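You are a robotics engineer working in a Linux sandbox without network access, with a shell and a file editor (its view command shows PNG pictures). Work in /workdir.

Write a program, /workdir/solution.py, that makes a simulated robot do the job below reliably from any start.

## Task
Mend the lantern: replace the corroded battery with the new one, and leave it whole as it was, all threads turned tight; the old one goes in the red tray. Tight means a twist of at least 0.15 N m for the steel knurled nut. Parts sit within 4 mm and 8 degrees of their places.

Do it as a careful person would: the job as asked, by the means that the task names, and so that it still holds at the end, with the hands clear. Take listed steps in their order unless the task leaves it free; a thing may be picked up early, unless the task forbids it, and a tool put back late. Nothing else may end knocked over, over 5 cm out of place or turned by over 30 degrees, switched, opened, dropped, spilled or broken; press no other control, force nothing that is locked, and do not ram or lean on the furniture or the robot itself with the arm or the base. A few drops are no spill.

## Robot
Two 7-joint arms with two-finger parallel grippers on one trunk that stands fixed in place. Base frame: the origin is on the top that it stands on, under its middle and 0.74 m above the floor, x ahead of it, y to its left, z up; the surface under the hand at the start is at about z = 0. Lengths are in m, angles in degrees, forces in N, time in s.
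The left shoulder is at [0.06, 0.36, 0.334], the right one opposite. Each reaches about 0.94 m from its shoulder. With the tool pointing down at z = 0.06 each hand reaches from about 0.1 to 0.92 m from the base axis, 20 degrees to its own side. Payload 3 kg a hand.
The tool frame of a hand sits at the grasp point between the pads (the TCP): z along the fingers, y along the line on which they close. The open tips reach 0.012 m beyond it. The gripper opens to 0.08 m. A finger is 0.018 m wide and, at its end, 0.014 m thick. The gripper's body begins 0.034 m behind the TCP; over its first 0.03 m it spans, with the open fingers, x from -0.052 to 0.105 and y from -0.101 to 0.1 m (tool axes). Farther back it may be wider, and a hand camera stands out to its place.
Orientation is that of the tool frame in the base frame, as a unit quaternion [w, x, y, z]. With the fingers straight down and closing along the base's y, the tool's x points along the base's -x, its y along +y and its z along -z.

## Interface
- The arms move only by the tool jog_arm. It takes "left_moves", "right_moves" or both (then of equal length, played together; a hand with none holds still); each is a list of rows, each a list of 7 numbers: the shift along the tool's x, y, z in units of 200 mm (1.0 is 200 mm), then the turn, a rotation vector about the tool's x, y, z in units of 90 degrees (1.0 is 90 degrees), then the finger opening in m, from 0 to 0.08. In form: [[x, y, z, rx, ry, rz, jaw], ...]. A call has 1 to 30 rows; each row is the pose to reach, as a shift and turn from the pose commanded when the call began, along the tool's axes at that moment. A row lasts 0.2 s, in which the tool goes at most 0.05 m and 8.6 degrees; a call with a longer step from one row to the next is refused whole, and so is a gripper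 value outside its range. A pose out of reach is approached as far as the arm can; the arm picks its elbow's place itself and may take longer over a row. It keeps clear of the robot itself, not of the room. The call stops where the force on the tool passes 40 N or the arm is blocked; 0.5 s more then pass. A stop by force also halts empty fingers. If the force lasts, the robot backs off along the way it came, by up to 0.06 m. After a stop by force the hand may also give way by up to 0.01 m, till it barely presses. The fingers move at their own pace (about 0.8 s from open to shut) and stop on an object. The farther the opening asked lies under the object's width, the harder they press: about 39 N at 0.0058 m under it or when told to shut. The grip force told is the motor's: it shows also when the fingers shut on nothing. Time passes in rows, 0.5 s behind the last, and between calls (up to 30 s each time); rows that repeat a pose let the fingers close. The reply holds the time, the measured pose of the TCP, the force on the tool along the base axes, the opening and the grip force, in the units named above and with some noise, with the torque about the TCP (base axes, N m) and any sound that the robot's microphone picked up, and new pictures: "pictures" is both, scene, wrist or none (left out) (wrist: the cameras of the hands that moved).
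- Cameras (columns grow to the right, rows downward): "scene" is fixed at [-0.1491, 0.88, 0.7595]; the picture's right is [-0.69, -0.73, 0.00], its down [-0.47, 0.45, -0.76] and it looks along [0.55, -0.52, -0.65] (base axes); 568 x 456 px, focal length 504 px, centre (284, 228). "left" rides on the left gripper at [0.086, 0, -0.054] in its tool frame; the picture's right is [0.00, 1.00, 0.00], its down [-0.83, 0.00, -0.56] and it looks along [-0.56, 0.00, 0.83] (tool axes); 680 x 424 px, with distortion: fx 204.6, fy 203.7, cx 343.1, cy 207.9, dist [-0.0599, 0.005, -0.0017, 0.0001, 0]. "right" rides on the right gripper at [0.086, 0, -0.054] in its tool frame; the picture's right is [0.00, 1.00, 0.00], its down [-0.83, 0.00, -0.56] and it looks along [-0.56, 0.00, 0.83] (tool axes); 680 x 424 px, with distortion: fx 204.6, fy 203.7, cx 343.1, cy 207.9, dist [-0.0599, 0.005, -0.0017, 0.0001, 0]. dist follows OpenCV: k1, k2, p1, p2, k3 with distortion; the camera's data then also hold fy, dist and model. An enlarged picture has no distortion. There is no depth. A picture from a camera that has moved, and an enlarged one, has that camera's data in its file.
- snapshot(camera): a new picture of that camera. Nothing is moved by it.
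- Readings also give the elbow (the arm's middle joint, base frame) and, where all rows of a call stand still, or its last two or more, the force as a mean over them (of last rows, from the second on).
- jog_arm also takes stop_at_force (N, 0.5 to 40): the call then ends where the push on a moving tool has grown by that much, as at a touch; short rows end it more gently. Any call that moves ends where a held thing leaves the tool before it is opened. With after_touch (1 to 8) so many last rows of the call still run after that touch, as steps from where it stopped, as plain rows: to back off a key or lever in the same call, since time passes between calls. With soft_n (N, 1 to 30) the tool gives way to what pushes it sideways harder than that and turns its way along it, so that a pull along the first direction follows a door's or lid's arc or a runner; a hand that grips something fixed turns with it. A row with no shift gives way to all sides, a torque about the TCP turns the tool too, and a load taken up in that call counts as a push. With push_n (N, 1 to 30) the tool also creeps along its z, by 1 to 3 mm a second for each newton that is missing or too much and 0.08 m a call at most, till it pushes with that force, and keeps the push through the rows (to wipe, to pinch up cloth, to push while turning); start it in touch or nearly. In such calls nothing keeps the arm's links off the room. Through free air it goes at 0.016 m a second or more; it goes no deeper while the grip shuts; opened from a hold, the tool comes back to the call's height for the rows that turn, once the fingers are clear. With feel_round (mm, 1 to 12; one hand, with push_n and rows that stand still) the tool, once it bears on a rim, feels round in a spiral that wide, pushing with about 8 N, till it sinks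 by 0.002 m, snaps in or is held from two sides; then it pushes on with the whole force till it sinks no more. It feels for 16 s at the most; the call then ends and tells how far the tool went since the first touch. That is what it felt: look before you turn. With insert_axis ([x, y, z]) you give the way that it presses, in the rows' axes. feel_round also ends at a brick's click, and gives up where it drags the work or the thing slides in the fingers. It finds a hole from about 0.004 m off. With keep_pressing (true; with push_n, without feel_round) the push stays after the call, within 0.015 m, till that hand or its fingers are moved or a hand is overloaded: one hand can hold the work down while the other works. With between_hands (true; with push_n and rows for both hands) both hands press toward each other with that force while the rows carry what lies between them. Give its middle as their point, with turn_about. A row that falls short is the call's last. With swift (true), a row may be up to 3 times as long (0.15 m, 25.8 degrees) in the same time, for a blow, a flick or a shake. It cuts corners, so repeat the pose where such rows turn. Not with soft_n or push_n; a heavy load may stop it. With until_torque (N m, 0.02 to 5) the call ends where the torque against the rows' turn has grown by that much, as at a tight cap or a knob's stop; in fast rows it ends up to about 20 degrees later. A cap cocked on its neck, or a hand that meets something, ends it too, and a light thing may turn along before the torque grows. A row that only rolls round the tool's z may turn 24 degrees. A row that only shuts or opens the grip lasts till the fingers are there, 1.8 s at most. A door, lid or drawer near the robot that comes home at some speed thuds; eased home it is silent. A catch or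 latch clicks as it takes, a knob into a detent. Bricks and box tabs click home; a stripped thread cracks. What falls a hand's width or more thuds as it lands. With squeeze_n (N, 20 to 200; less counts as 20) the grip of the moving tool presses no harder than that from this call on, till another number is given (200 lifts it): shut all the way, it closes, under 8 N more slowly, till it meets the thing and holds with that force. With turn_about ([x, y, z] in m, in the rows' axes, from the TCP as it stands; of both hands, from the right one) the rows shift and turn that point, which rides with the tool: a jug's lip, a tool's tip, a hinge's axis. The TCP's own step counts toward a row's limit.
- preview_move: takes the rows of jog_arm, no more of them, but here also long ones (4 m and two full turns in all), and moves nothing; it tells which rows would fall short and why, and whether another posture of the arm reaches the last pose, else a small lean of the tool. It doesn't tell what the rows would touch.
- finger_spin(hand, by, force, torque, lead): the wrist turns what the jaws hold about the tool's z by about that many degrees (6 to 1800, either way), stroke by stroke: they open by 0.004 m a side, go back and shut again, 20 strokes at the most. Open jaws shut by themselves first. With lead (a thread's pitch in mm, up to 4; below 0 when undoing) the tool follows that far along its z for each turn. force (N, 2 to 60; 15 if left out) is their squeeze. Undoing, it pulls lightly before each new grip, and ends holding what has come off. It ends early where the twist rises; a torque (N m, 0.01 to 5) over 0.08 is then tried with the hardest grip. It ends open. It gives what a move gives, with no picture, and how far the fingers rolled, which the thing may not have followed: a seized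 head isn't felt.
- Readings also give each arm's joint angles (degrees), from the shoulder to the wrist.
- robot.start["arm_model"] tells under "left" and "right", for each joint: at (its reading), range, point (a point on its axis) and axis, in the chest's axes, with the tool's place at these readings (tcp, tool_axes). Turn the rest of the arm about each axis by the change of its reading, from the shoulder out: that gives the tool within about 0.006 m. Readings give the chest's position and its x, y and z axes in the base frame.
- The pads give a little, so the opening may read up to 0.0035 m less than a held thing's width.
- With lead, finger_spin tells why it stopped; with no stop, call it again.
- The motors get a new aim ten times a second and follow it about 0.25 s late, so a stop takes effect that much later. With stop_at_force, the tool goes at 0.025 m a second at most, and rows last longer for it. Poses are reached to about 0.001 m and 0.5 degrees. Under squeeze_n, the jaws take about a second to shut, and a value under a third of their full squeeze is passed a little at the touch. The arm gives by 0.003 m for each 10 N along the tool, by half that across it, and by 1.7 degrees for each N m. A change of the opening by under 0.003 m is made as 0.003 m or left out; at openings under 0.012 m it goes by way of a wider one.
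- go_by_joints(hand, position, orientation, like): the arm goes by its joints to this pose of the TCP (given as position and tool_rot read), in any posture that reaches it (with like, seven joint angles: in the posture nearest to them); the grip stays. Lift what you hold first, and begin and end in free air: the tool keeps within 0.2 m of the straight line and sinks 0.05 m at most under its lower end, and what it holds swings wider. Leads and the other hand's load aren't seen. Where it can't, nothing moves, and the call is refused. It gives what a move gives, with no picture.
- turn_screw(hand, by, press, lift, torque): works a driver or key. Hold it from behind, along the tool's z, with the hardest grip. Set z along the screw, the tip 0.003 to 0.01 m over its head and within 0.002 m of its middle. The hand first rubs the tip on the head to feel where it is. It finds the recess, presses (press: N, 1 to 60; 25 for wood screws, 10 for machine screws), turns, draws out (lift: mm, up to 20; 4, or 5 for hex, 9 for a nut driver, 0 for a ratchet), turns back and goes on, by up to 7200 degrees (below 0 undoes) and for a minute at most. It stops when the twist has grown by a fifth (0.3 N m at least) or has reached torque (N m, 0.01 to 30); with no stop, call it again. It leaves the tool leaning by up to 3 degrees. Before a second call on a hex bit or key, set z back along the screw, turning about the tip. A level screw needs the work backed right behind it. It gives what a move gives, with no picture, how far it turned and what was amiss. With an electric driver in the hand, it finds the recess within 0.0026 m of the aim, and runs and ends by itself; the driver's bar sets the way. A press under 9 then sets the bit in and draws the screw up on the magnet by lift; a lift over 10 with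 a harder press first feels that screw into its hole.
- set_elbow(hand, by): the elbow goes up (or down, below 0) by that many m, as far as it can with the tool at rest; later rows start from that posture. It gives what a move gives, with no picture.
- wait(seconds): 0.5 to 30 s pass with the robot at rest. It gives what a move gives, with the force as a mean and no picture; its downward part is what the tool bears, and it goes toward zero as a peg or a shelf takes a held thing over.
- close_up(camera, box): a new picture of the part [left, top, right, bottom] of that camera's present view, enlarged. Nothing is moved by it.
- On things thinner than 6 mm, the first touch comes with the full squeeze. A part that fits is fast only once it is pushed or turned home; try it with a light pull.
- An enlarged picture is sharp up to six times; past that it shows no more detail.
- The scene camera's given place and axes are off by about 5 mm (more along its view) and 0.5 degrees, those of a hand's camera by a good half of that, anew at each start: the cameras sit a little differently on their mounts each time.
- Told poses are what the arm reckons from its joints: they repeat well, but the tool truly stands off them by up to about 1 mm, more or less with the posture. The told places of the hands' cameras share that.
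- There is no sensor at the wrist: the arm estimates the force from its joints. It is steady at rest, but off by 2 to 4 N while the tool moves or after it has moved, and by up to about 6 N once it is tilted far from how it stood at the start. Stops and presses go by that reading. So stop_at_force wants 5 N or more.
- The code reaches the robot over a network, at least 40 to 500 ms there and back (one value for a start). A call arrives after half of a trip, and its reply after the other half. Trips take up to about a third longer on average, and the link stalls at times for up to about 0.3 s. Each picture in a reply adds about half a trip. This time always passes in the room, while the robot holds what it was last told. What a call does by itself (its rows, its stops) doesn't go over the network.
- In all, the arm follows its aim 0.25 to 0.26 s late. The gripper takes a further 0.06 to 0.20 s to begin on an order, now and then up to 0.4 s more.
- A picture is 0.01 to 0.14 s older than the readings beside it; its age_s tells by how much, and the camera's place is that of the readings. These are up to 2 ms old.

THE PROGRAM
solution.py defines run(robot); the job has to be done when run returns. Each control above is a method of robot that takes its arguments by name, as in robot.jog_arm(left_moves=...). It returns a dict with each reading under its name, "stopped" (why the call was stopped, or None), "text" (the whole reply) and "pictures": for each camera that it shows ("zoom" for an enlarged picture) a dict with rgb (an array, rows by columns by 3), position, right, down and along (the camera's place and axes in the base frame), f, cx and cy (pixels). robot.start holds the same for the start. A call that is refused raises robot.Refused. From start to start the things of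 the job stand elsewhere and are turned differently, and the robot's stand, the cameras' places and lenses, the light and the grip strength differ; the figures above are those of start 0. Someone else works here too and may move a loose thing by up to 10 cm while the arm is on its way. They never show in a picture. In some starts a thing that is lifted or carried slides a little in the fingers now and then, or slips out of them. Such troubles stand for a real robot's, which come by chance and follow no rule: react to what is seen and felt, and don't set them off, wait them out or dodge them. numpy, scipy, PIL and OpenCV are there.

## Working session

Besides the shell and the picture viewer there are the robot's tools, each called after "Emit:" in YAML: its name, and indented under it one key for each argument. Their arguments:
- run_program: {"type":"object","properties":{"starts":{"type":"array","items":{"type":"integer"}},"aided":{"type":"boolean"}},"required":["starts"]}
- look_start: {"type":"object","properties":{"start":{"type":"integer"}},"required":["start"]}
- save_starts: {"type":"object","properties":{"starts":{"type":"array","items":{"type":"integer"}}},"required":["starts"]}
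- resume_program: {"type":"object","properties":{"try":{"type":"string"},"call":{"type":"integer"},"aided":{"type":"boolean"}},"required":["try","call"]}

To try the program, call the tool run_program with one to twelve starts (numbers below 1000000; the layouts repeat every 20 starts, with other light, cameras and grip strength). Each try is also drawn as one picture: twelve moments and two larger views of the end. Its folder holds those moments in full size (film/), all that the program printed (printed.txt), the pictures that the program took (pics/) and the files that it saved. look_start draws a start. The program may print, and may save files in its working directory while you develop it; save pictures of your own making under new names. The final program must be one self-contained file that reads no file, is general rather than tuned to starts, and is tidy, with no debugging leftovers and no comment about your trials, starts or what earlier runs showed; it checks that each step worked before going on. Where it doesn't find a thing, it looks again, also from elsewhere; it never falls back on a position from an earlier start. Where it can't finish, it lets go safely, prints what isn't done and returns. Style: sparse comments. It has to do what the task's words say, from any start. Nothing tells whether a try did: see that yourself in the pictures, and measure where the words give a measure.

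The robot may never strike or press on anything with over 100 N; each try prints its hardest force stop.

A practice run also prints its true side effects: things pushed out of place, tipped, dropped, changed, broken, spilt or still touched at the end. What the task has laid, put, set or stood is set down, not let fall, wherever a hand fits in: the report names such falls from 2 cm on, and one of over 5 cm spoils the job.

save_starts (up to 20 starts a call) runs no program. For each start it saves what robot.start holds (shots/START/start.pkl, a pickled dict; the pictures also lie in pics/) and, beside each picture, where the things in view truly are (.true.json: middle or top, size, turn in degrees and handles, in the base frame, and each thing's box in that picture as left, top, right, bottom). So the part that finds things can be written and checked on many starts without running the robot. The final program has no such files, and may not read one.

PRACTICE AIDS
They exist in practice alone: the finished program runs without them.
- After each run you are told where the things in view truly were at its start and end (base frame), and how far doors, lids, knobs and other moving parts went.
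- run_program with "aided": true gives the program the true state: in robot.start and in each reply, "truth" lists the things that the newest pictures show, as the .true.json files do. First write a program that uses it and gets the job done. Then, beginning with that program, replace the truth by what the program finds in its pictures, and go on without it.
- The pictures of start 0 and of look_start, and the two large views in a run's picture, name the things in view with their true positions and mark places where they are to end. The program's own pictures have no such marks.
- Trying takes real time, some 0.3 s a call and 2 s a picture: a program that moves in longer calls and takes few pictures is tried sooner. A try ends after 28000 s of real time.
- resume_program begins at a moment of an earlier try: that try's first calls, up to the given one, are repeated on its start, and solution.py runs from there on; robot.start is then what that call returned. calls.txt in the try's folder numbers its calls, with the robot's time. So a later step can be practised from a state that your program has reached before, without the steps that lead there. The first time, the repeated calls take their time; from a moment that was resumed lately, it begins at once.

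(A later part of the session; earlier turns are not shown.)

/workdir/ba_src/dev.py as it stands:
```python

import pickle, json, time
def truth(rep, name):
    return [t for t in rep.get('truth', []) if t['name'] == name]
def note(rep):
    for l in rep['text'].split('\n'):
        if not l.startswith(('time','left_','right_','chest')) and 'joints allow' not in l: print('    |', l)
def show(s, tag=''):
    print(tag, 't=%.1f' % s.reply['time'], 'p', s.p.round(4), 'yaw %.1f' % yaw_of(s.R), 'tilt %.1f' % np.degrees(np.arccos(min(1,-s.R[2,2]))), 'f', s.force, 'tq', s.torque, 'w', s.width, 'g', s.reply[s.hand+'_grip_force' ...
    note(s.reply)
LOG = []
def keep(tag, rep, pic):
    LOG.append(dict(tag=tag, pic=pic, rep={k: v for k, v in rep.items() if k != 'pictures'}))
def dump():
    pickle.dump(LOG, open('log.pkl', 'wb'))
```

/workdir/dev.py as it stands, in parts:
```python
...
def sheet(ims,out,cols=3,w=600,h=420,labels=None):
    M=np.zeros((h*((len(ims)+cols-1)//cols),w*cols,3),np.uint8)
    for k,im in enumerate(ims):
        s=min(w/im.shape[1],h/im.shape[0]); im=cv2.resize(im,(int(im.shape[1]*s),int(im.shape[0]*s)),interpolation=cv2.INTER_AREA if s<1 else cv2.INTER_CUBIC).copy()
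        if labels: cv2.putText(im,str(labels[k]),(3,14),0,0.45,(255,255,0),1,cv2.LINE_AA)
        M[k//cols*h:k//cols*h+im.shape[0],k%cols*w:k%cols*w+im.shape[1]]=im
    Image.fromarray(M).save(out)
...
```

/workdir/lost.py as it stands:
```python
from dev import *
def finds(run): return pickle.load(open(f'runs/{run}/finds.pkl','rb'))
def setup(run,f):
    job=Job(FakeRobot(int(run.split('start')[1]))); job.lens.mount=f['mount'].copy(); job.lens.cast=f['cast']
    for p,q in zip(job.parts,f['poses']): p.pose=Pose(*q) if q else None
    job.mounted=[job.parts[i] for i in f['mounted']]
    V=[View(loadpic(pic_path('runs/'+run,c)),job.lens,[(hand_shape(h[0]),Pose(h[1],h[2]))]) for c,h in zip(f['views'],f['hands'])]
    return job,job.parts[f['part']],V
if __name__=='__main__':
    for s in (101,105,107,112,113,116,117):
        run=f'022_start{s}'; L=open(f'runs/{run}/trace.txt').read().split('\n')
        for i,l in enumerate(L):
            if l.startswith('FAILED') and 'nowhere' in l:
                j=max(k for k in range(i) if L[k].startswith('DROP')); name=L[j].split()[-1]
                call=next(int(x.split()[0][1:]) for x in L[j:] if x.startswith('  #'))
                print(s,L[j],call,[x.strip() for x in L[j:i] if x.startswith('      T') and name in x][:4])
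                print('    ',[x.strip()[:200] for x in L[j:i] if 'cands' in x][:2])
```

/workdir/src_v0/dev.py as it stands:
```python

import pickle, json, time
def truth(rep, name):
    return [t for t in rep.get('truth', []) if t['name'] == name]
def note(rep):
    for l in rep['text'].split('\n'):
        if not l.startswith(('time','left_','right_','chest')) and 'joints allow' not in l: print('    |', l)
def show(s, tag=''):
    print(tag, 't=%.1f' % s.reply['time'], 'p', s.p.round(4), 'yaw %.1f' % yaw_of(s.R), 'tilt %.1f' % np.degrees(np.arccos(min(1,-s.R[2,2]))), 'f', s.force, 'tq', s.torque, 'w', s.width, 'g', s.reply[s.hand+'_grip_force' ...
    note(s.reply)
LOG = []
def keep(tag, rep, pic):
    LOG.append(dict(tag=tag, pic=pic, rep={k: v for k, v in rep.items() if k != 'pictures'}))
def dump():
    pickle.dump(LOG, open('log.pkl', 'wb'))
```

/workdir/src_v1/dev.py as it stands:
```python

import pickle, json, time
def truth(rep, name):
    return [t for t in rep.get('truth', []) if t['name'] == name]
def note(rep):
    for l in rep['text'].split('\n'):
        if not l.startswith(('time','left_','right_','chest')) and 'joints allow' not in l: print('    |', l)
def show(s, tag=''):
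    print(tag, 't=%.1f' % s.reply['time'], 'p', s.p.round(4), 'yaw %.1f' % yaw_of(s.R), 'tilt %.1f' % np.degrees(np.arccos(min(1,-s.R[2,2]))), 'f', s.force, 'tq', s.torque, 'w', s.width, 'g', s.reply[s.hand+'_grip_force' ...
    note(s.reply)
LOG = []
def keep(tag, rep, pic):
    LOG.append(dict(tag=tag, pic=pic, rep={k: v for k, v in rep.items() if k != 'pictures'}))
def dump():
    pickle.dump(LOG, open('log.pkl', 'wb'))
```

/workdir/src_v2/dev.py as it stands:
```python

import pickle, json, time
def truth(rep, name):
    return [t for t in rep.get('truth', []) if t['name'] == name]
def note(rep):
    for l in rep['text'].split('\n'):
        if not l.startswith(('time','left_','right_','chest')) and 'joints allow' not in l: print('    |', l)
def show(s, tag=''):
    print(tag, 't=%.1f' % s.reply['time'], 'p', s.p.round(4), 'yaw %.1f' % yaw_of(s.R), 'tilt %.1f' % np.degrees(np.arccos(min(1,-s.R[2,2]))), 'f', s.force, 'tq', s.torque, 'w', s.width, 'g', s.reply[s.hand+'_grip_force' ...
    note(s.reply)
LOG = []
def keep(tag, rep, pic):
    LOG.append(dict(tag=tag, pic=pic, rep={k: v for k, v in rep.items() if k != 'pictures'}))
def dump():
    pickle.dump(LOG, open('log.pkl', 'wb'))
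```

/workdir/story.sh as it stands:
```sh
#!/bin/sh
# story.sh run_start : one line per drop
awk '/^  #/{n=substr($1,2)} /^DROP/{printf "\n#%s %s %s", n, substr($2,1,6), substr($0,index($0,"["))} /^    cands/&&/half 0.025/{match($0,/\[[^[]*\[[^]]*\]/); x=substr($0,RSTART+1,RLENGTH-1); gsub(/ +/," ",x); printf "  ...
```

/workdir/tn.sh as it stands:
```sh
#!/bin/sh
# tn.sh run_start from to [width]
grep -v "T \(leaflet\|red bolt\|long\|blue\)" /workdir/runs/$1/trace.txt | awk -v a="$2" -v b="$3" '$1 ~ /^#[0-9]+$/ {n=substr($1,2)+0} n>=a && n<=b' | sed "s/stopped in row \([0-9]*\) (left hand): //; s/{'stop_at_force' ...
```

Emit:
run_program:
  starts: [132,133,134,135,136,137]
  aided: true

```text
start 132: the program ran to its end; ended at 945 s after 371 calls; force stops 0; side effects: none; picture: runs/025_start132/film.png
truly, at the start (base frame, m): orange lantern middle [0.299, 0.413, 0.074], turned -79.0 degrees; new battery middle [0.331, 0.223, 0.053], turned -84.0 degrees; lantern hood middle [0.321, 0.417, 0.101], turned -79.0 degrees; lantern handle middle [0.321, 0.417, 0.147], turned -79.0 degrees; steel knurled nut middle [0.313, 0.459, 0.138], turned -79.0 degrees; steel knurled nut middle [0.329, 0.375, 0.138], turned -79.0 degrees; scrap tray top [0.295, 0.578, 0.004], turned -67.0 degrees; leaflet middle [0.582, -0.12, 0.133], turned -90.0 degrees; long valve cover middle [0.398, 0.03, 0.007], turned -90.0 degrees; leaflet middle [0.549, 0.467, 0.133], turned -91.0 degrees; refilled battery middle [0.298, -0.12, 0.058], turned -90.0 degrees; red tray middle [0.295, 0.578, 0.015], turned -67.0 degrees; rubber valve cap middle [0.283, 0.002, 0.006], turned -90.0 degrees; rubber valve cap middle [0.283, 0.048, 0.006], turned -90.0 degrees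; rubber valve cap middle [0.283, 0.094, 0.006], turned -90.0 degrees; red bolt carton middle [0.408, 0.284, 0.01], turned -98.0 degrees
truly, at the end (base frame, m): orange lantern middle [0.352, 0.412, 0.074], turned -75.0 degrees; new battery middle [0.331, 0.223, 0.053], turned -84.0 degrees; contact bridge middle [0.374, 0.418, 0.111], turned -73.0 degrees; lantern hood middle [0.383, 0.291, 0.041], turned 134.0 degrees; lantern handle middle [0.373, 0.699, 0.022], turned 24.0 degrees; steel knurled nut middle [0.165, 0.664, 0.007], turned -31.0 degrees; steel knurled nut middle [0.42, 0.171, 0.007], turned 145.0 degrees; corroded battery middle [0.374, 0.418, 0.058], turned -74.0 degrees; scrap tray top [0.295, 0.578, 0.004], turned -67.0 degrees; red bolt carton middle [0.408, 0.284, 0.01], turned -98.0 degrees; plate pack middle [0.371, -0.416, 0.06], turned -90.0 degrees; plate pack middle [0.371, -0.478, 0.06], turned -90.0 degrees; plate pack middle [0.265, -0.416, 0.06], turned -90.0 degrees; plate pack middle [0.265, -0.478, 0.06], turned -90.0 degrees; rubber valve cap middle [0.283, 0.094, 0.006], turned -90.0 degrees; rubber valve cap middle [0.233, 0.094, 0.006], turned -90.0 degrees
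truly, parts that move: flat brown box inner wall turns from 90 (shut) to 0 (open) degrees: 0 at the start, 0 to 0 on the way, 0 at the end; flat brown box right front ear turns from 90 (shut) to 0 (open) degrees: -0 at the start, -0 to -0 on the way, -0 at the end; flat brown box wall top turns from 90 (shut) to 0 (open) degrees: -0 at the start, -0 to -0 on the way, -0 at the end; flat brown box front wall turns from 90 (shut) to 0 (open) degrees: -0 at the start, -0 to -0 on the way, -0 at the end; flat brown box right side turns from 90 (shut) to 0 (open) degrees: -0 at the start, -0 to -0 on the way, -0 at the end
Stopped: the hood is out of reach. Not done: take off the hood; take off the contact bridge; put the corroded battery in the tray; fit the new battery; fit the contact bridge; fit the hood; fit the handle; fit the nut; fit the nut; stand the lantern back; lift the hand clear
t=945 calls=371

start 133: the program ran to its end; ended at 1181 s after 469 calls; force stops 0; side effects: none; picture: runs/025_start133/film.png
truly, at the start (base frame, m): orange lantern middle [0.286, 0.422, 0.074], turned -92.0 degrees; new battery middle [0.234, 0.224, 0.053], turned -85.0 degrees; lantern hood middle [0.309, 0.422, 0.101], turned -92.0 degrees; lantern handle middle [0.309, 0.422, 0.147], turned -92.0 degrees; steel knurled nut middle [0.31, 0.465, 0.138], turned -92.0 degrees; steel knurled nut middle [0.307, 0.379, 0.138], turned -92.0 degrees; scrap tray top [0.151, 0.612, 0.004], turned -69.0 degrees; leaflet middle [0.582, -0.12, 0.133], turned -90.0 degrees; long valve cover middle [0.398, 0.03, 0.007], turned -90.0 degrees; refilled battery middle [0.298, -0.12, 0.058], turned -90.0 degrees; rubber valve cap middle [0.283, 0.048, 0.006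], turned -90.0 degrees; rubber valve cap middle [0.283, 0.002, 0.006], turned -90.0 degrees; rubber valve cap middle [0.283, 0.094, 0.006], turned -90.0 degrees; leaflet middle [0.583, 0.347, 0.133], turned -90.0 degrees
truly, at the end (base frame, m): orange lantern middle [0.349, 0.42, 0.074], turned -75.0 degrees; new battery middle [0.234, 0.224, 0.053], turned -85.0 degrees; contact bridge middle [0.371, 0.427, 0.111], turned -76.0 degrees; lantern hood middle [0.369, 0.371, 0.095], turned -74.0 degrees; lantern handle middle [0.374, 0.547, 0.022], turned -171.0 degrees; steel knurled nut middle [0.331, 0.62, 0.007], turned 180.0 degrees; steel knurled nut middle [0.45, 0.621, 0.007], turned 122.0 degrees; corroded battery middle [0.371, 0.426, 0.058], turned -74.0 degrees; scrap tray top [0.151, 0.612, 0.004], turned -69.0 degrees; red bolt carton middle [0.408, 0.284, 0.01], turned -98.0 degrees; leaflet middle [0.583, 0.347, 0.133], turned -90.0 degrees; plate pack middle [0.371, -0.416, 0.06], turned -90.0 degrees; plate pack middle [0.371, -0.478, 0.06], turned -90.0 degrees; plate pack middle [0.265, -0.416, 0.06], turned -90.0 degrees; plate pack middle [0.265, -0.478, 0.06], turned -90.0 degrees; drying board middle [0.318, -0.478, 0.01], turned -90.0 degrees
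truly, parts that move: flat brown box inner wall turns from 90 (shut) to 0 (open) degrees: 0 at the start, 0 to 0 on the way, 0 at the end; flat brown box right front ear turns from 90 (shut) to 0 (open) degrees: -0 at the start, -0 to -0 on the way, -0 at the end; flat brown box wall top turns from 90 (shut) to 0 (open) degrees: -0 at the start, -0 to -0 on the way, -0 at the end; flat brown box front wall turns from 90 (shut) to 0 (open) degrees: -0 at the start, -0 to -0 on the way, -0 at the end; flat brown box right side turns from 90 (shut) to 0 (open) degrees: -0 at the start, -0 to -0 on the way, -0 at the end
Stopped: the hood is out of reach. Not done: take off the hood; take off the contact bridge; put the corroded battery in the tray; fit the new battery; fit the contact bridge; fit the hood; fit the handle; fit the nut; fit the nut; stand the lantern back; lift the hand clear
t=1181 calls=469

start 134: the program ran to its end; ended at 619 s after 252 calls; force stops 0; side effects: none; picture: runs/025_start134/film.png
truly, at the start (base frame, m): orange lantern middle [0.273, 0.408, 0.074], turned -89.0 degrees; new battery middle [0.196, 0.293, 0.053], turned -72.0 degrees; lantern hood middle [0.296, 0.409, 0.101], turned -89.0 degrees; lantern handle middle [0.296, 0.409, 0.147], turned -89.0 degrees; steel knurled nut middle [0.295, 0.452, 0.138], turned -89.0 degrees; steel knurled nut middle [0.296, 0.366, 0.138], turned -89.0 degrees; scrap tray top [0.188, 0.575, 0.004], turned -71.0 degrees; leaflet middle [0.601, 0.381, 0.133], turned -96.0 degrees; leaflet middle [0.582, -0.12, 0.133], turned -90.0 degrees; long valve cover middle [0.398, 0.03, 0.007], turned -90.0 degrees; red bolt carton middle [0.408, 0.284, 0.01], turned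 -98.0 degrees; rubber valve cap middle [0.283, 0.094, 0.006], turned -90.0 degrees; rubber valve cap middle [0.283, 0.048, 0.006], turned -90.0 degrees; rubber valve cap middle [0.283, 0.002, 0.006], turned -90.0 degrees; refilled battery middle [0.298, -0.12, 0.058], turned -90.0 degrees; rubber valve cap middle [0.233, 0.094, 0.006], turned -90.0 degrees
truly, at the end (base frame, m): orange lantern middle [0.355, 0.408, 0.074], turned -86.0 degrees; new battery middle [0.196, 0.293, 0.053], turned -72.0 degrees; lantern hood middle [0.378, 0.409, 0.102], turned -86.0 degrees; lantern handle middle [0.378, 0.409, 0.147], turned -86.0 degrees; steel knurled nut middle [0.402, 0.792, 0.01], turned 166.0 degrees; scrap tray top [0.188, 0.575, 0.004], turned -71.0 degrees; plate pack middle [0.371, -0.416, 0.06], turned -90.0 degrees; plate pack middle [0.371, -0.478, 0.06], turned -90.0 degrees; plate pack middle [0.265, -0.416, 0.06], turned -90.0 degrees; plate pack middle [0.265, -0.478, 0.06], turned -90.0 degrees; drying board middle [0.318, -0.478, 0.01], turned -90.0 degrees; leaflet middle [0.572, 0.98, 0.133], turned -90.0 degrees; blue gauge carton middle [0.367, 0.82, 0.01], turned -87.0 degrees
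truly, parts that move: flat brown box inner wall turns from 90 (shut) to 0 (open) degrees: 0 at the start, 0 to 0 on the way, 0 at the end; flat brown box right front ear turns from 90 (shut) to 0 (open) degrees: -0 at the start, -0 to -0 on the way, -0 at the end; flat brown box wall top turns from 90 (shut) to 0 (open) degrees: -0 at the start, -0 to -0 on the way, -0 at the end; flat brown box right side turns from 90 (shut) to 0 (open) degrees: -0 at the start, -0 to -0 on the way, -0 at the end; flat brown box right back ear turns from 90 (shut) to 0 (open) degrees: 0 at the start, 0 to 0 on the way, 0 at the end; flat brown box front wall turns from 90 (shut) to 0 (open) degrees: -0 at the start, -0 to -0 on the way, -0 at the end
Stopped: the arm fell short. Not done: take off the nut; take off the nut; take off the handle; take off the hood; take off the contact bridge; put the corroded battery in the tray; fit the new battery; fit the contact bridge; fit the hood; fit the handle; fit the nut; fit the nut; stand the lantern back; lift the hand clear
t=619 calls=252

start 135: the program ran to its end; ended at 297 s after 134 calls; force stops 0; side effects: none; picture: runs/025_start135/film.png
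truly, at the start (base frame, m): orange lantern middle [0.23, 0.386, 0.074], turned -63.0 degrees; new battery middle [0.21, 0.269, 0.053], turned -87.0 degrees; lantern hood middle [0.251, 0.396, 0.101], turned -63.0 degrees; lantern handle middle [0.251, 0.396, 0.147], turned -63.0 degrees; steel knurled nut middle [0.231, 0.435, 0.138], turned -63.0 degrees; steel knurled nut middle [0.27, 0.358, 0.138], turned -63.0 degrees; scrap tray top [0.302, 0.586, 0.004], turned -119.0 degrees; leaflet middle [0.582, -0.12, 0.133], turned -90.0 degrees; long valve cover middle [0.398, 0.03, 0.007], turned -90.0 degrees; rubber valve cap middle [0.283, 0.094, 0.006], turned -90.0 degrees; red bolt carton middle [0.408, 0.284, 0.01], turned -98.0 degrees; rubber valve cap middle [0.283, 0.048, 0.006], turned -90.0 degrees; flat brown box left front ear middle [0.078, 0.821, 0.002], turned to -0.0 degrees (shut 90.0, open 0.0); rubber valve cap middle [0.283, 0.002, 0.006], turned -90.0 degrees; refilled battery middle [0.298, -0.12, 0.058], turned -90.0 degrees; flat brown box inner wall middle [0.183, 0.77, 0.002], turned to 0.0 degrees (shut 90.0, open 0.0)
truly, at the end (base frame, m): orange lantern middle [0.364, 0.407, 0.074], turned -63.0 degrees; new battery middle [0.21, 0.269, 0.053], turned -87.0 degrees; lantern hood middle [0.384, 0.417, 0.102], turned -63.0 degrees; lantern handle middle [0.384, 0.417, 0.147], turned -63.0 degrees; steel knurled nut middle [0.489, 0.435, 0.011], turned 92.0 degrees; steel knurled nut middle [0.404, 0.379, 0.138], turned -63.0 degrees; scrap tray top [0.302, 0.586, 0.004], turned -119.0 degrees; plate pack middle [0.371, -0.416, 0.06], turned -90.0 degrees; plate pack middle [0.371, -0.478, 0.06], turned -90.0 degrees; plate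 pack middle [0.265, -0.416, 0.06], turned -90.0 degrees; plate pack middle [0.265, -0.478, 0.06], turned -90.0 degrees; drying board middle [0.318, -0.478, 0.01], turned -90.0 degrees
truly, parts that move: flat brown box left front ear turns from 90 (shut) to 0 (open) degrees: -0 at the start, -0 to -0 on the way, -0 at the end; flat brown box inner wall turns from 90 (shut) to 0 (open) degrees: 0 at the start, 0 to 0 on the way, 0 at the end; flat brown box wall top turns from 90 (shut) to 0 (open) degrees: -0 at the start, -0 to -0 on the way, -0 at the end; flat brown box front wall turns from 90 (shut) to 0 (open) degrees: -0 at the start, -0 to -0 on the way, -0 at the end; flat brown box right front ear turns from 90 (shut) to 0 (open) degrees: -0 at the start, -0 to -0 on the way, -0 at the end
Stopped: the nut is out of reach. Not done: take off the nut; take off the nut; take off the handle; take off the hood; take off the contact bridge; put the corroded battery in the tray; fit the new battery; fit the contact bridge; fit the hood; fit the handle; fit the nut; fit the nut; stand the lantern back; lift the hand clear
t=297 calls=134

start 136: the program ran to its end; ended at 1320 s after 496 calls; force stops 0; side effects: none; picture: runs/025_start136/film.png
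truly, at the start (base frame, m): orange lantern middle [0.276, 0.367, 0.074], turned -109.0 degrees; new battery middle [0.265, 0.213, 0.053], turned -88.0 degrees; lantern hood middle [0.297, 0.359, 0.101], turned -109.0 degrees; lantern handle middle [0.297, 0.359, 0.147], turned -109.0 degrees; steel knurled nut middle [0.312, 0.4, 0.138], turned -109.0 degrees; steel knurled nut middle [0.283, 0.319, 0.138], turned -109.0 degrees; scrap tray top [0.303, 0.58, 0.004], turned -56.0 degrees; leaflet middle [0.582, -0.12, 0.133], turned -90.0 degrees; leaflet middle [0.607, 0.396, 0.133], turned -86.0 degrees; red tray middle [0.303, 0.58, 0.015], turned -56.0 degrees; long valve cover middle [0.398, 0.03, 0.007], turned -90.0 degrees; red bolt carton middle [0.408, 0.284, 0.01], turned -98.0 degrees; refilled battery middle [0.298, -0.12, 0.058], turned -90.0 degrees
truly, at the end (base frame, m): orange lantern middle [0.357, 0.408, 0.074], turned -83.0 degrees; new battery middle [0.265, 0.213, 0.053], turned -88.0 degrees; contact bridge middle [0.38, 0.411, 0.111], turned -81.0 degrees; lantern hood middle [0.358, 0.463, 0.094], turned -83.0 degrees; lantern handle middle [0.465, 0.17, 0.022], turned -100.0 degrees; steel knurled nut middle [0.39, 0.185, 0.007], turned 164.0 degrees; steel knurled nut middle [0.421, 0.68, 0.007], turned 94.0 degrees; corroded battery middle [0.38, 0.411, 0.058], turned -82.0 degrees; scrap tray top [0.303, 0.58, 0.004], turned -56.0 degrees; plate pack middle [0.371, -0.416, 0.06], turned -90.0 degrees; red bolt carton middle [0.408, 0.284, 0.01], turned -98.0 degrees; leaflet middle [0.607, 0.396, 0.133], turned -86.0 degrees; plate pack middle [0.371, -0.478, 0.06], turned -90.0 degrees; plate pack middle [0.265, -0.416, 0.06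], turned -90.0 degrees; plate pack middle [0.265, -0.478, 0.06], turned -90.0 degrees; drying board middle [0.318, -0.478, 0.01], turned -90.0 degrees
truly, parts that move: flat brown box inner wall turns from 90 (shut) to 0 (open) degrees: 0 at the start, 0 to 0 on the way, 0 at the end; flat brown box right front ear turns from 90 (shut) to 0 (open) degrees: -0 at the start, -0 to -0 on the way, -0 at the end; flat brown box wall top turns from 90 (shut) to 0 (open) degrees: -0 at the start, -0 to -0 on the way, -0 at the end
Stopped: the hood is out of reach. Not done: take off the hood; take off the contact bridge; put the corroded battery in the tray; fit the new battery; fit the contact bridge; fit the hood; fit the handle; fit the nut; fit the nut; stand the lantern back; lift the hand clear
t=1320 calls=496

start 137: the program ran to its end; ended at 525 s after 212 calls; force stops 1, the hardest at 40 N; side effects: none; picture: runs/025_start137/film.png
truly, at the start (base frame, m): orange lantern middle [0.241, 0.414, 0.074], turned -98.0 degrees; new battery middle [0.216, 0.307, 0.053], turned -78.0 degrees; lantern hood middle [0.264, 0.411, 0.101], turned -98.0 degrees; lantern handle middle [0.264, 0.411, 0.147], turned -98.0 degrees; steel knurled nut middle [0.27, 0.454, 0.138], turned -98.0 degrees; steel knurled nut middle [0.258, 0.369, 0.138], turned -98.0 degrees; scrap tray top [0.247, 0.627, 0.004], turned -61.0 degrees; leaflet middle [0.582, -0.12, 0.133], turned -90.0 degrees; long valve cover middle [0.398, 0.03, 0.007], turned -90.0 degrees; leaflet middle [0.567, 0.328, 0.133], turned -96.0 degrees; red bolt carton middle [0.408, 0.284, 0.01], turned -98.0 degrees; rubber valve cap middle [0.283, 0.048, 0.006], turned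 -90.0 degrees; rubber valve cap middle [0.283, 0.094, 0.006], turned -90.0 degrees; refilled battery middle [0.298, -0.12, 0.058], turned -90.0 degrees; rubber valve cap middle [0.283, 0.002, 0.006], turned -90.0 degrees; red tray middle [0.247, 0.627, 0.015], turned -61.0 degrees
truly, at the end (base frame, m): orange lantern middle [0.345, 0.434, 0.074], turned -71.0 degrees; new battery middle [0.216, 0.307, 0.053], turned -78.0 degrees; contact bridge middle [0.367, 0.441, 0.111], turned -70.0 degrees; lantern hood middle [0.368, 0.442, 0.102], turned -70.0 degrees; lantern handle middle [0.368, 0.442, 0.147], turned -71.0 degrees; steel knurled nut middle [0.464, 0.606, 0.007], turned 153.0 degrees; steel knurled nut middle [0.402, 0.503, 0.011], turned 105.0 degrees; scrap tray top [0.247, 0.627, 0.004], turned -61.0 degrees; plate pack middle [0.371, -0.416, 0.06], turned -90.0 degrees; plate pack middle [0.371, -0.478, 0.06], turned -90.0 degrees; plate pack middle [0.265, -0.416, 0.06], turned -90.0 degrees; plate pack middle [0.265, -0.478, 0.06], turned -90.0 degrees; drying board middle [0.318, -0.478, 0.01], turned -90.0 degrees
truly, parts that move: flat brown box inner wall turns from 90 (shut) to 0 (open) degrees: 0 at the start, 0 to 0 on the way, 0 at the end; flat brown box right front ear turns from 90 (shut) to 0 (open) degrees: -0 at the start, -0 to -0 on the way, -0 at the end; flat brown box wall top turns from 90 (shut) to 0 (open) degrees: -0 at the start, -0 to -0 on the way, -0 at the end; flat brown box front wall turns from 90 (shut) to 0 (open) degrees: -0 at the start, -0 to -0 on the way, -0 at the end; flat brown box right side turns from 90 (shut) to 0 (open) degrees: -0 at the start, -0 to -0 on the way, -0 at the end
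Stopped: the nut is out of reach. Not done: take off the nut; take off the handle; take off the hood; take off the contact bridge; put the corroded battery in the tray; fit the new battery; fit the contact bridge; fit the hood; fit the handle; fit the nut; fit the nut; stand the lantern back; lift the hand clear
t=525 calls=212
```

```bash
cd /workdir && for s in 132 133 134 135 136 137; do echo -n "== $s"; ./story.sh 025_start$s 260 | sed 's/0\.\([0-9][0-9][0-9]\)[0-9]* */\1 /g'; done
```

```text
== 132
#164 handle [383 607 175 ] {0.66 0.81 r0 [372 699 22]}
#190 hood [391 402 235 ] studs0.31 {0.18 0.25 r3 [383 300 24]} {0.18 0.25 r3 [381 297 24]} DRAG !218(the hood is out of reach) {0.18 0.27 r3 [384 301 24]} DRAG !235(the hood is out of reach) {0.17 0.25 r3 [383 301 24]} DRAG !252(the hood is out of reac
== 133
#164 handle [379 529 175 ] {0.53 0.64 r0 [374 548 22]}
#190 hood [374 411 175 ] studs0.27 {0.10 0.16 r3 [378 369 24]} {0.12 0.21 r3 [378 369 24]} DRAG !218(the hood is out of reach) studs0.26 {0.10 0.16 r0 [371 382 102]} {0.11 0.18 r3 [371 384 102]} {0.09 0.15 r0 [379 369 24]} {0.11 0.20 r3 [380 370 24]} {
== 134
#90 nut [375 451 165 ] studs0.36 {0.16 0.32 r1 [508 373 11]} {0.16 0.32 r1 [514 430 11]} {0.14 0.30 r1 [525 531 11]} {0.17 0.35 r1 [515 429 11]} {0.25 0.38 r0 [405 791 7]} {0.16 0.32 r1 [516 432 11]} DRAG !157(the nut is out of reach) {0.16 0.32 r1 [37
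== 135
#90 nut [387 386 195 ] {0.43 0.61 r1 [489 435 11]} DRAG !107(the nut is out of reach) DRAG !110(the nut is out of reach) DRAG !113(the nut is out of reach) DRAG !116(the nut is out of reach) DRAG !119(the nut is out of reach) DRAG !122(the nut is out o
== 136
#178 hood [376 427 175 ] studs0.22 {0.11 0.17 r0 [365 475 23]} {0.11 0.20 r2 [375 469 29]} {0.11 0.19 r3 [363 461 102]} DRAG !213(the hood is out of reach) {0.11 0.19 r2 [376 469 29]} {0.10 0.18 r3 [364 461 102]} {0.10 0.17 r3 [364 461 102]} DRAG !244(
== 137
#150 nut [406 502 195 ] {0.34 0.76 r1 [396 521 11]} DRAG !172(stopped in row 6 (left hand): the ) {0.33 0.72 r1 [402 502 11]} DRAG !188(the nut is out of reach) DRAG !191(the nut is out of reach) DRAG !194(the nut is out of reach) DRAG !197(the nut is 
```

```bash
cd /workdir && ./tn.sh 025_start137 167 173 230 | grep -E "#|DRAG|T steel" | cut -c1-200; grep -m3 "would meet\|at its end\|can't take" runs/025_start134/trace.txt | cut -c1-260; grep "half 0.[0-9]* .*79[0-9] " runs/025_start134/trace.txt | cut -c1-190 | head -4;  grep "T steel" runs/025_start134/trace.txt | tail -1
```

```text
  #167 t415 jog16  [0.4032, 0.45, 0.3299] yaw 95.3 tilt 0.3 f [2.0, -1.2, 0.4] w 0.0081  
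  #168 close_up [275, 125, 411, 210]
DRAG nut t415
  #169 t423 jog25  [0.3843, 0.5662, 0.1424] yaw -75.2 tilt 40.2 f [0.6, -0.7, -0.9] w 0.0  
  #170 t427 jog2 sf15 [0.3843, 0.5651, 0.0766] yaw -74.9 tilt 40.1 f [1.3, 0.9, -0.1] w 0.0  
  #171 t432 jog28 sf6 [0.3942, 0.5308, 0.0326] yaw -75.1 tilt 40.1 f [1.1, -0.3, 0.5] w 0.0 STOP touch 
  #172 t434 jog16 {'push_n': 10} [0.3961, 0.5269, 0.0232] yaw -75.1 tilt 39.7 f [1.6, 0.2, -0.4] w 0.0062 STOP the force on the tool passed i stops so far: 1, the hardest at 40 N
  #173 t435 jog1  [0.3961, 0.5271, 0.0233] yaw -75.1 tilt 39.7 f [1.6, 0.3, -0.3] w 0.0  stops so far: 1, the hardest at 40 N
  #229 t592 jog30  [0.3932, 0.8469, 0.3308] yaw -58.2 tilt 0.0 f [1.9, 1.6, -1.0] tz 0.03 w 0.0529  left hand out of reach, approached as far as the arm can: row 25 (row 25: joint 1 at its end (1 is at the shoulder); short by 0.004 m and 7.0 degrees)
  #233 t597 jog8  [0.3931, 0.8502, 0.3633] yaw -70.7 tilt 0.6 f [1.1, 0.5, 0.8] tz -0.06 w 0.061  left hand out of reach, approached as far as the arm can: row 3 (row 3: joint 1 at its end (1 is at the shoulder); short by 0.005 m and 4.0 degrees)
  #237 t601 jog7  [0.3918, 0.8518, 0.3946] yaw -76.2 tilt 0.9 f [0.6, 1.3, -0.6] tz 0.11 w 0.069  left hand out of reach, approached as far as the arm can: row 2 (row 2: joint 1 at its end (1 is at the shoulder); short by 0.004 m and 2.0 degrees)
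    cands nut half 0.35 13.3s [0.28 0.59 r2 [405 792   7]] [0.28 0.66 r1 [401 792  11]] [0.28 0.64 r0 [406 792   7]] [0.24 0.55 r1 [514 426  11]]
    cands nut half 0.025 1.7s [0.25 0.38 r0 [405 791   7]] [0.21 0.37 r1 [403 791  11]] [0.18 0.31 r2 [404 790   7]] [0.17 0.31 r1 [403 791  11]]
    cands nut half 0.13 3.4s [0.37 0.57 r1 [379 838  11]] [0.35 0.60 r1 [381 804  11]] [0.34 0.54 r0 [406 790   7]] [0.30 0.48 r2 [405 791   7]]
    cands nut half 0.025 1.4s [0.22 0.34 r0 [405 791   7]] [0.20 0.38 r2 [403 792   7]] [0.19 0.34 r1 [404 790  11]] [0.16 0.32 r1 [377 807  11]]
      T steel knurled nut (0.402, 0.792, 0.01, 166.0, 40) (0.381, 0.366, 0.138, -86.0, 0)
```

```bash
cd /workdir && cat > t15.py <<'EOF'
from lost import *
ims=[]
for run,k in (('025_start132',1),('025_start133',1),('025_start136',0),('025_start134',4)):
    F=[f for f in finds(run) if f['half'][0]<0.03]; f=F[k]; job,part,V=setup(run,f); print(run,part.name,f['call'],[(t['centre'],t['yaw'],t['tilt']) for t in f['truth'][0] if part.name in t['name']])
    ims+=[v.rgb.astype(np.uint8) for v in V]
sheet(ims,'v/m.png',3,450,280)
EOF
python3 t15.py
```

```text
025_start132 hood 211 [([0.383, 0.291, 0.041], 134.0, 162)]
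025_start133 hood 211 [([0.369, 0.371, 0.095], -74.0, 61)]
025_start136 hood 199 [([0.358, 0.463, 0.094], -83.0, 57)]
025_start134 nut 150 [([0.402, 0.792, 0.01], 166.0, 40), ([0.381, 0.366, 0.138], -86.0, 0)]
```

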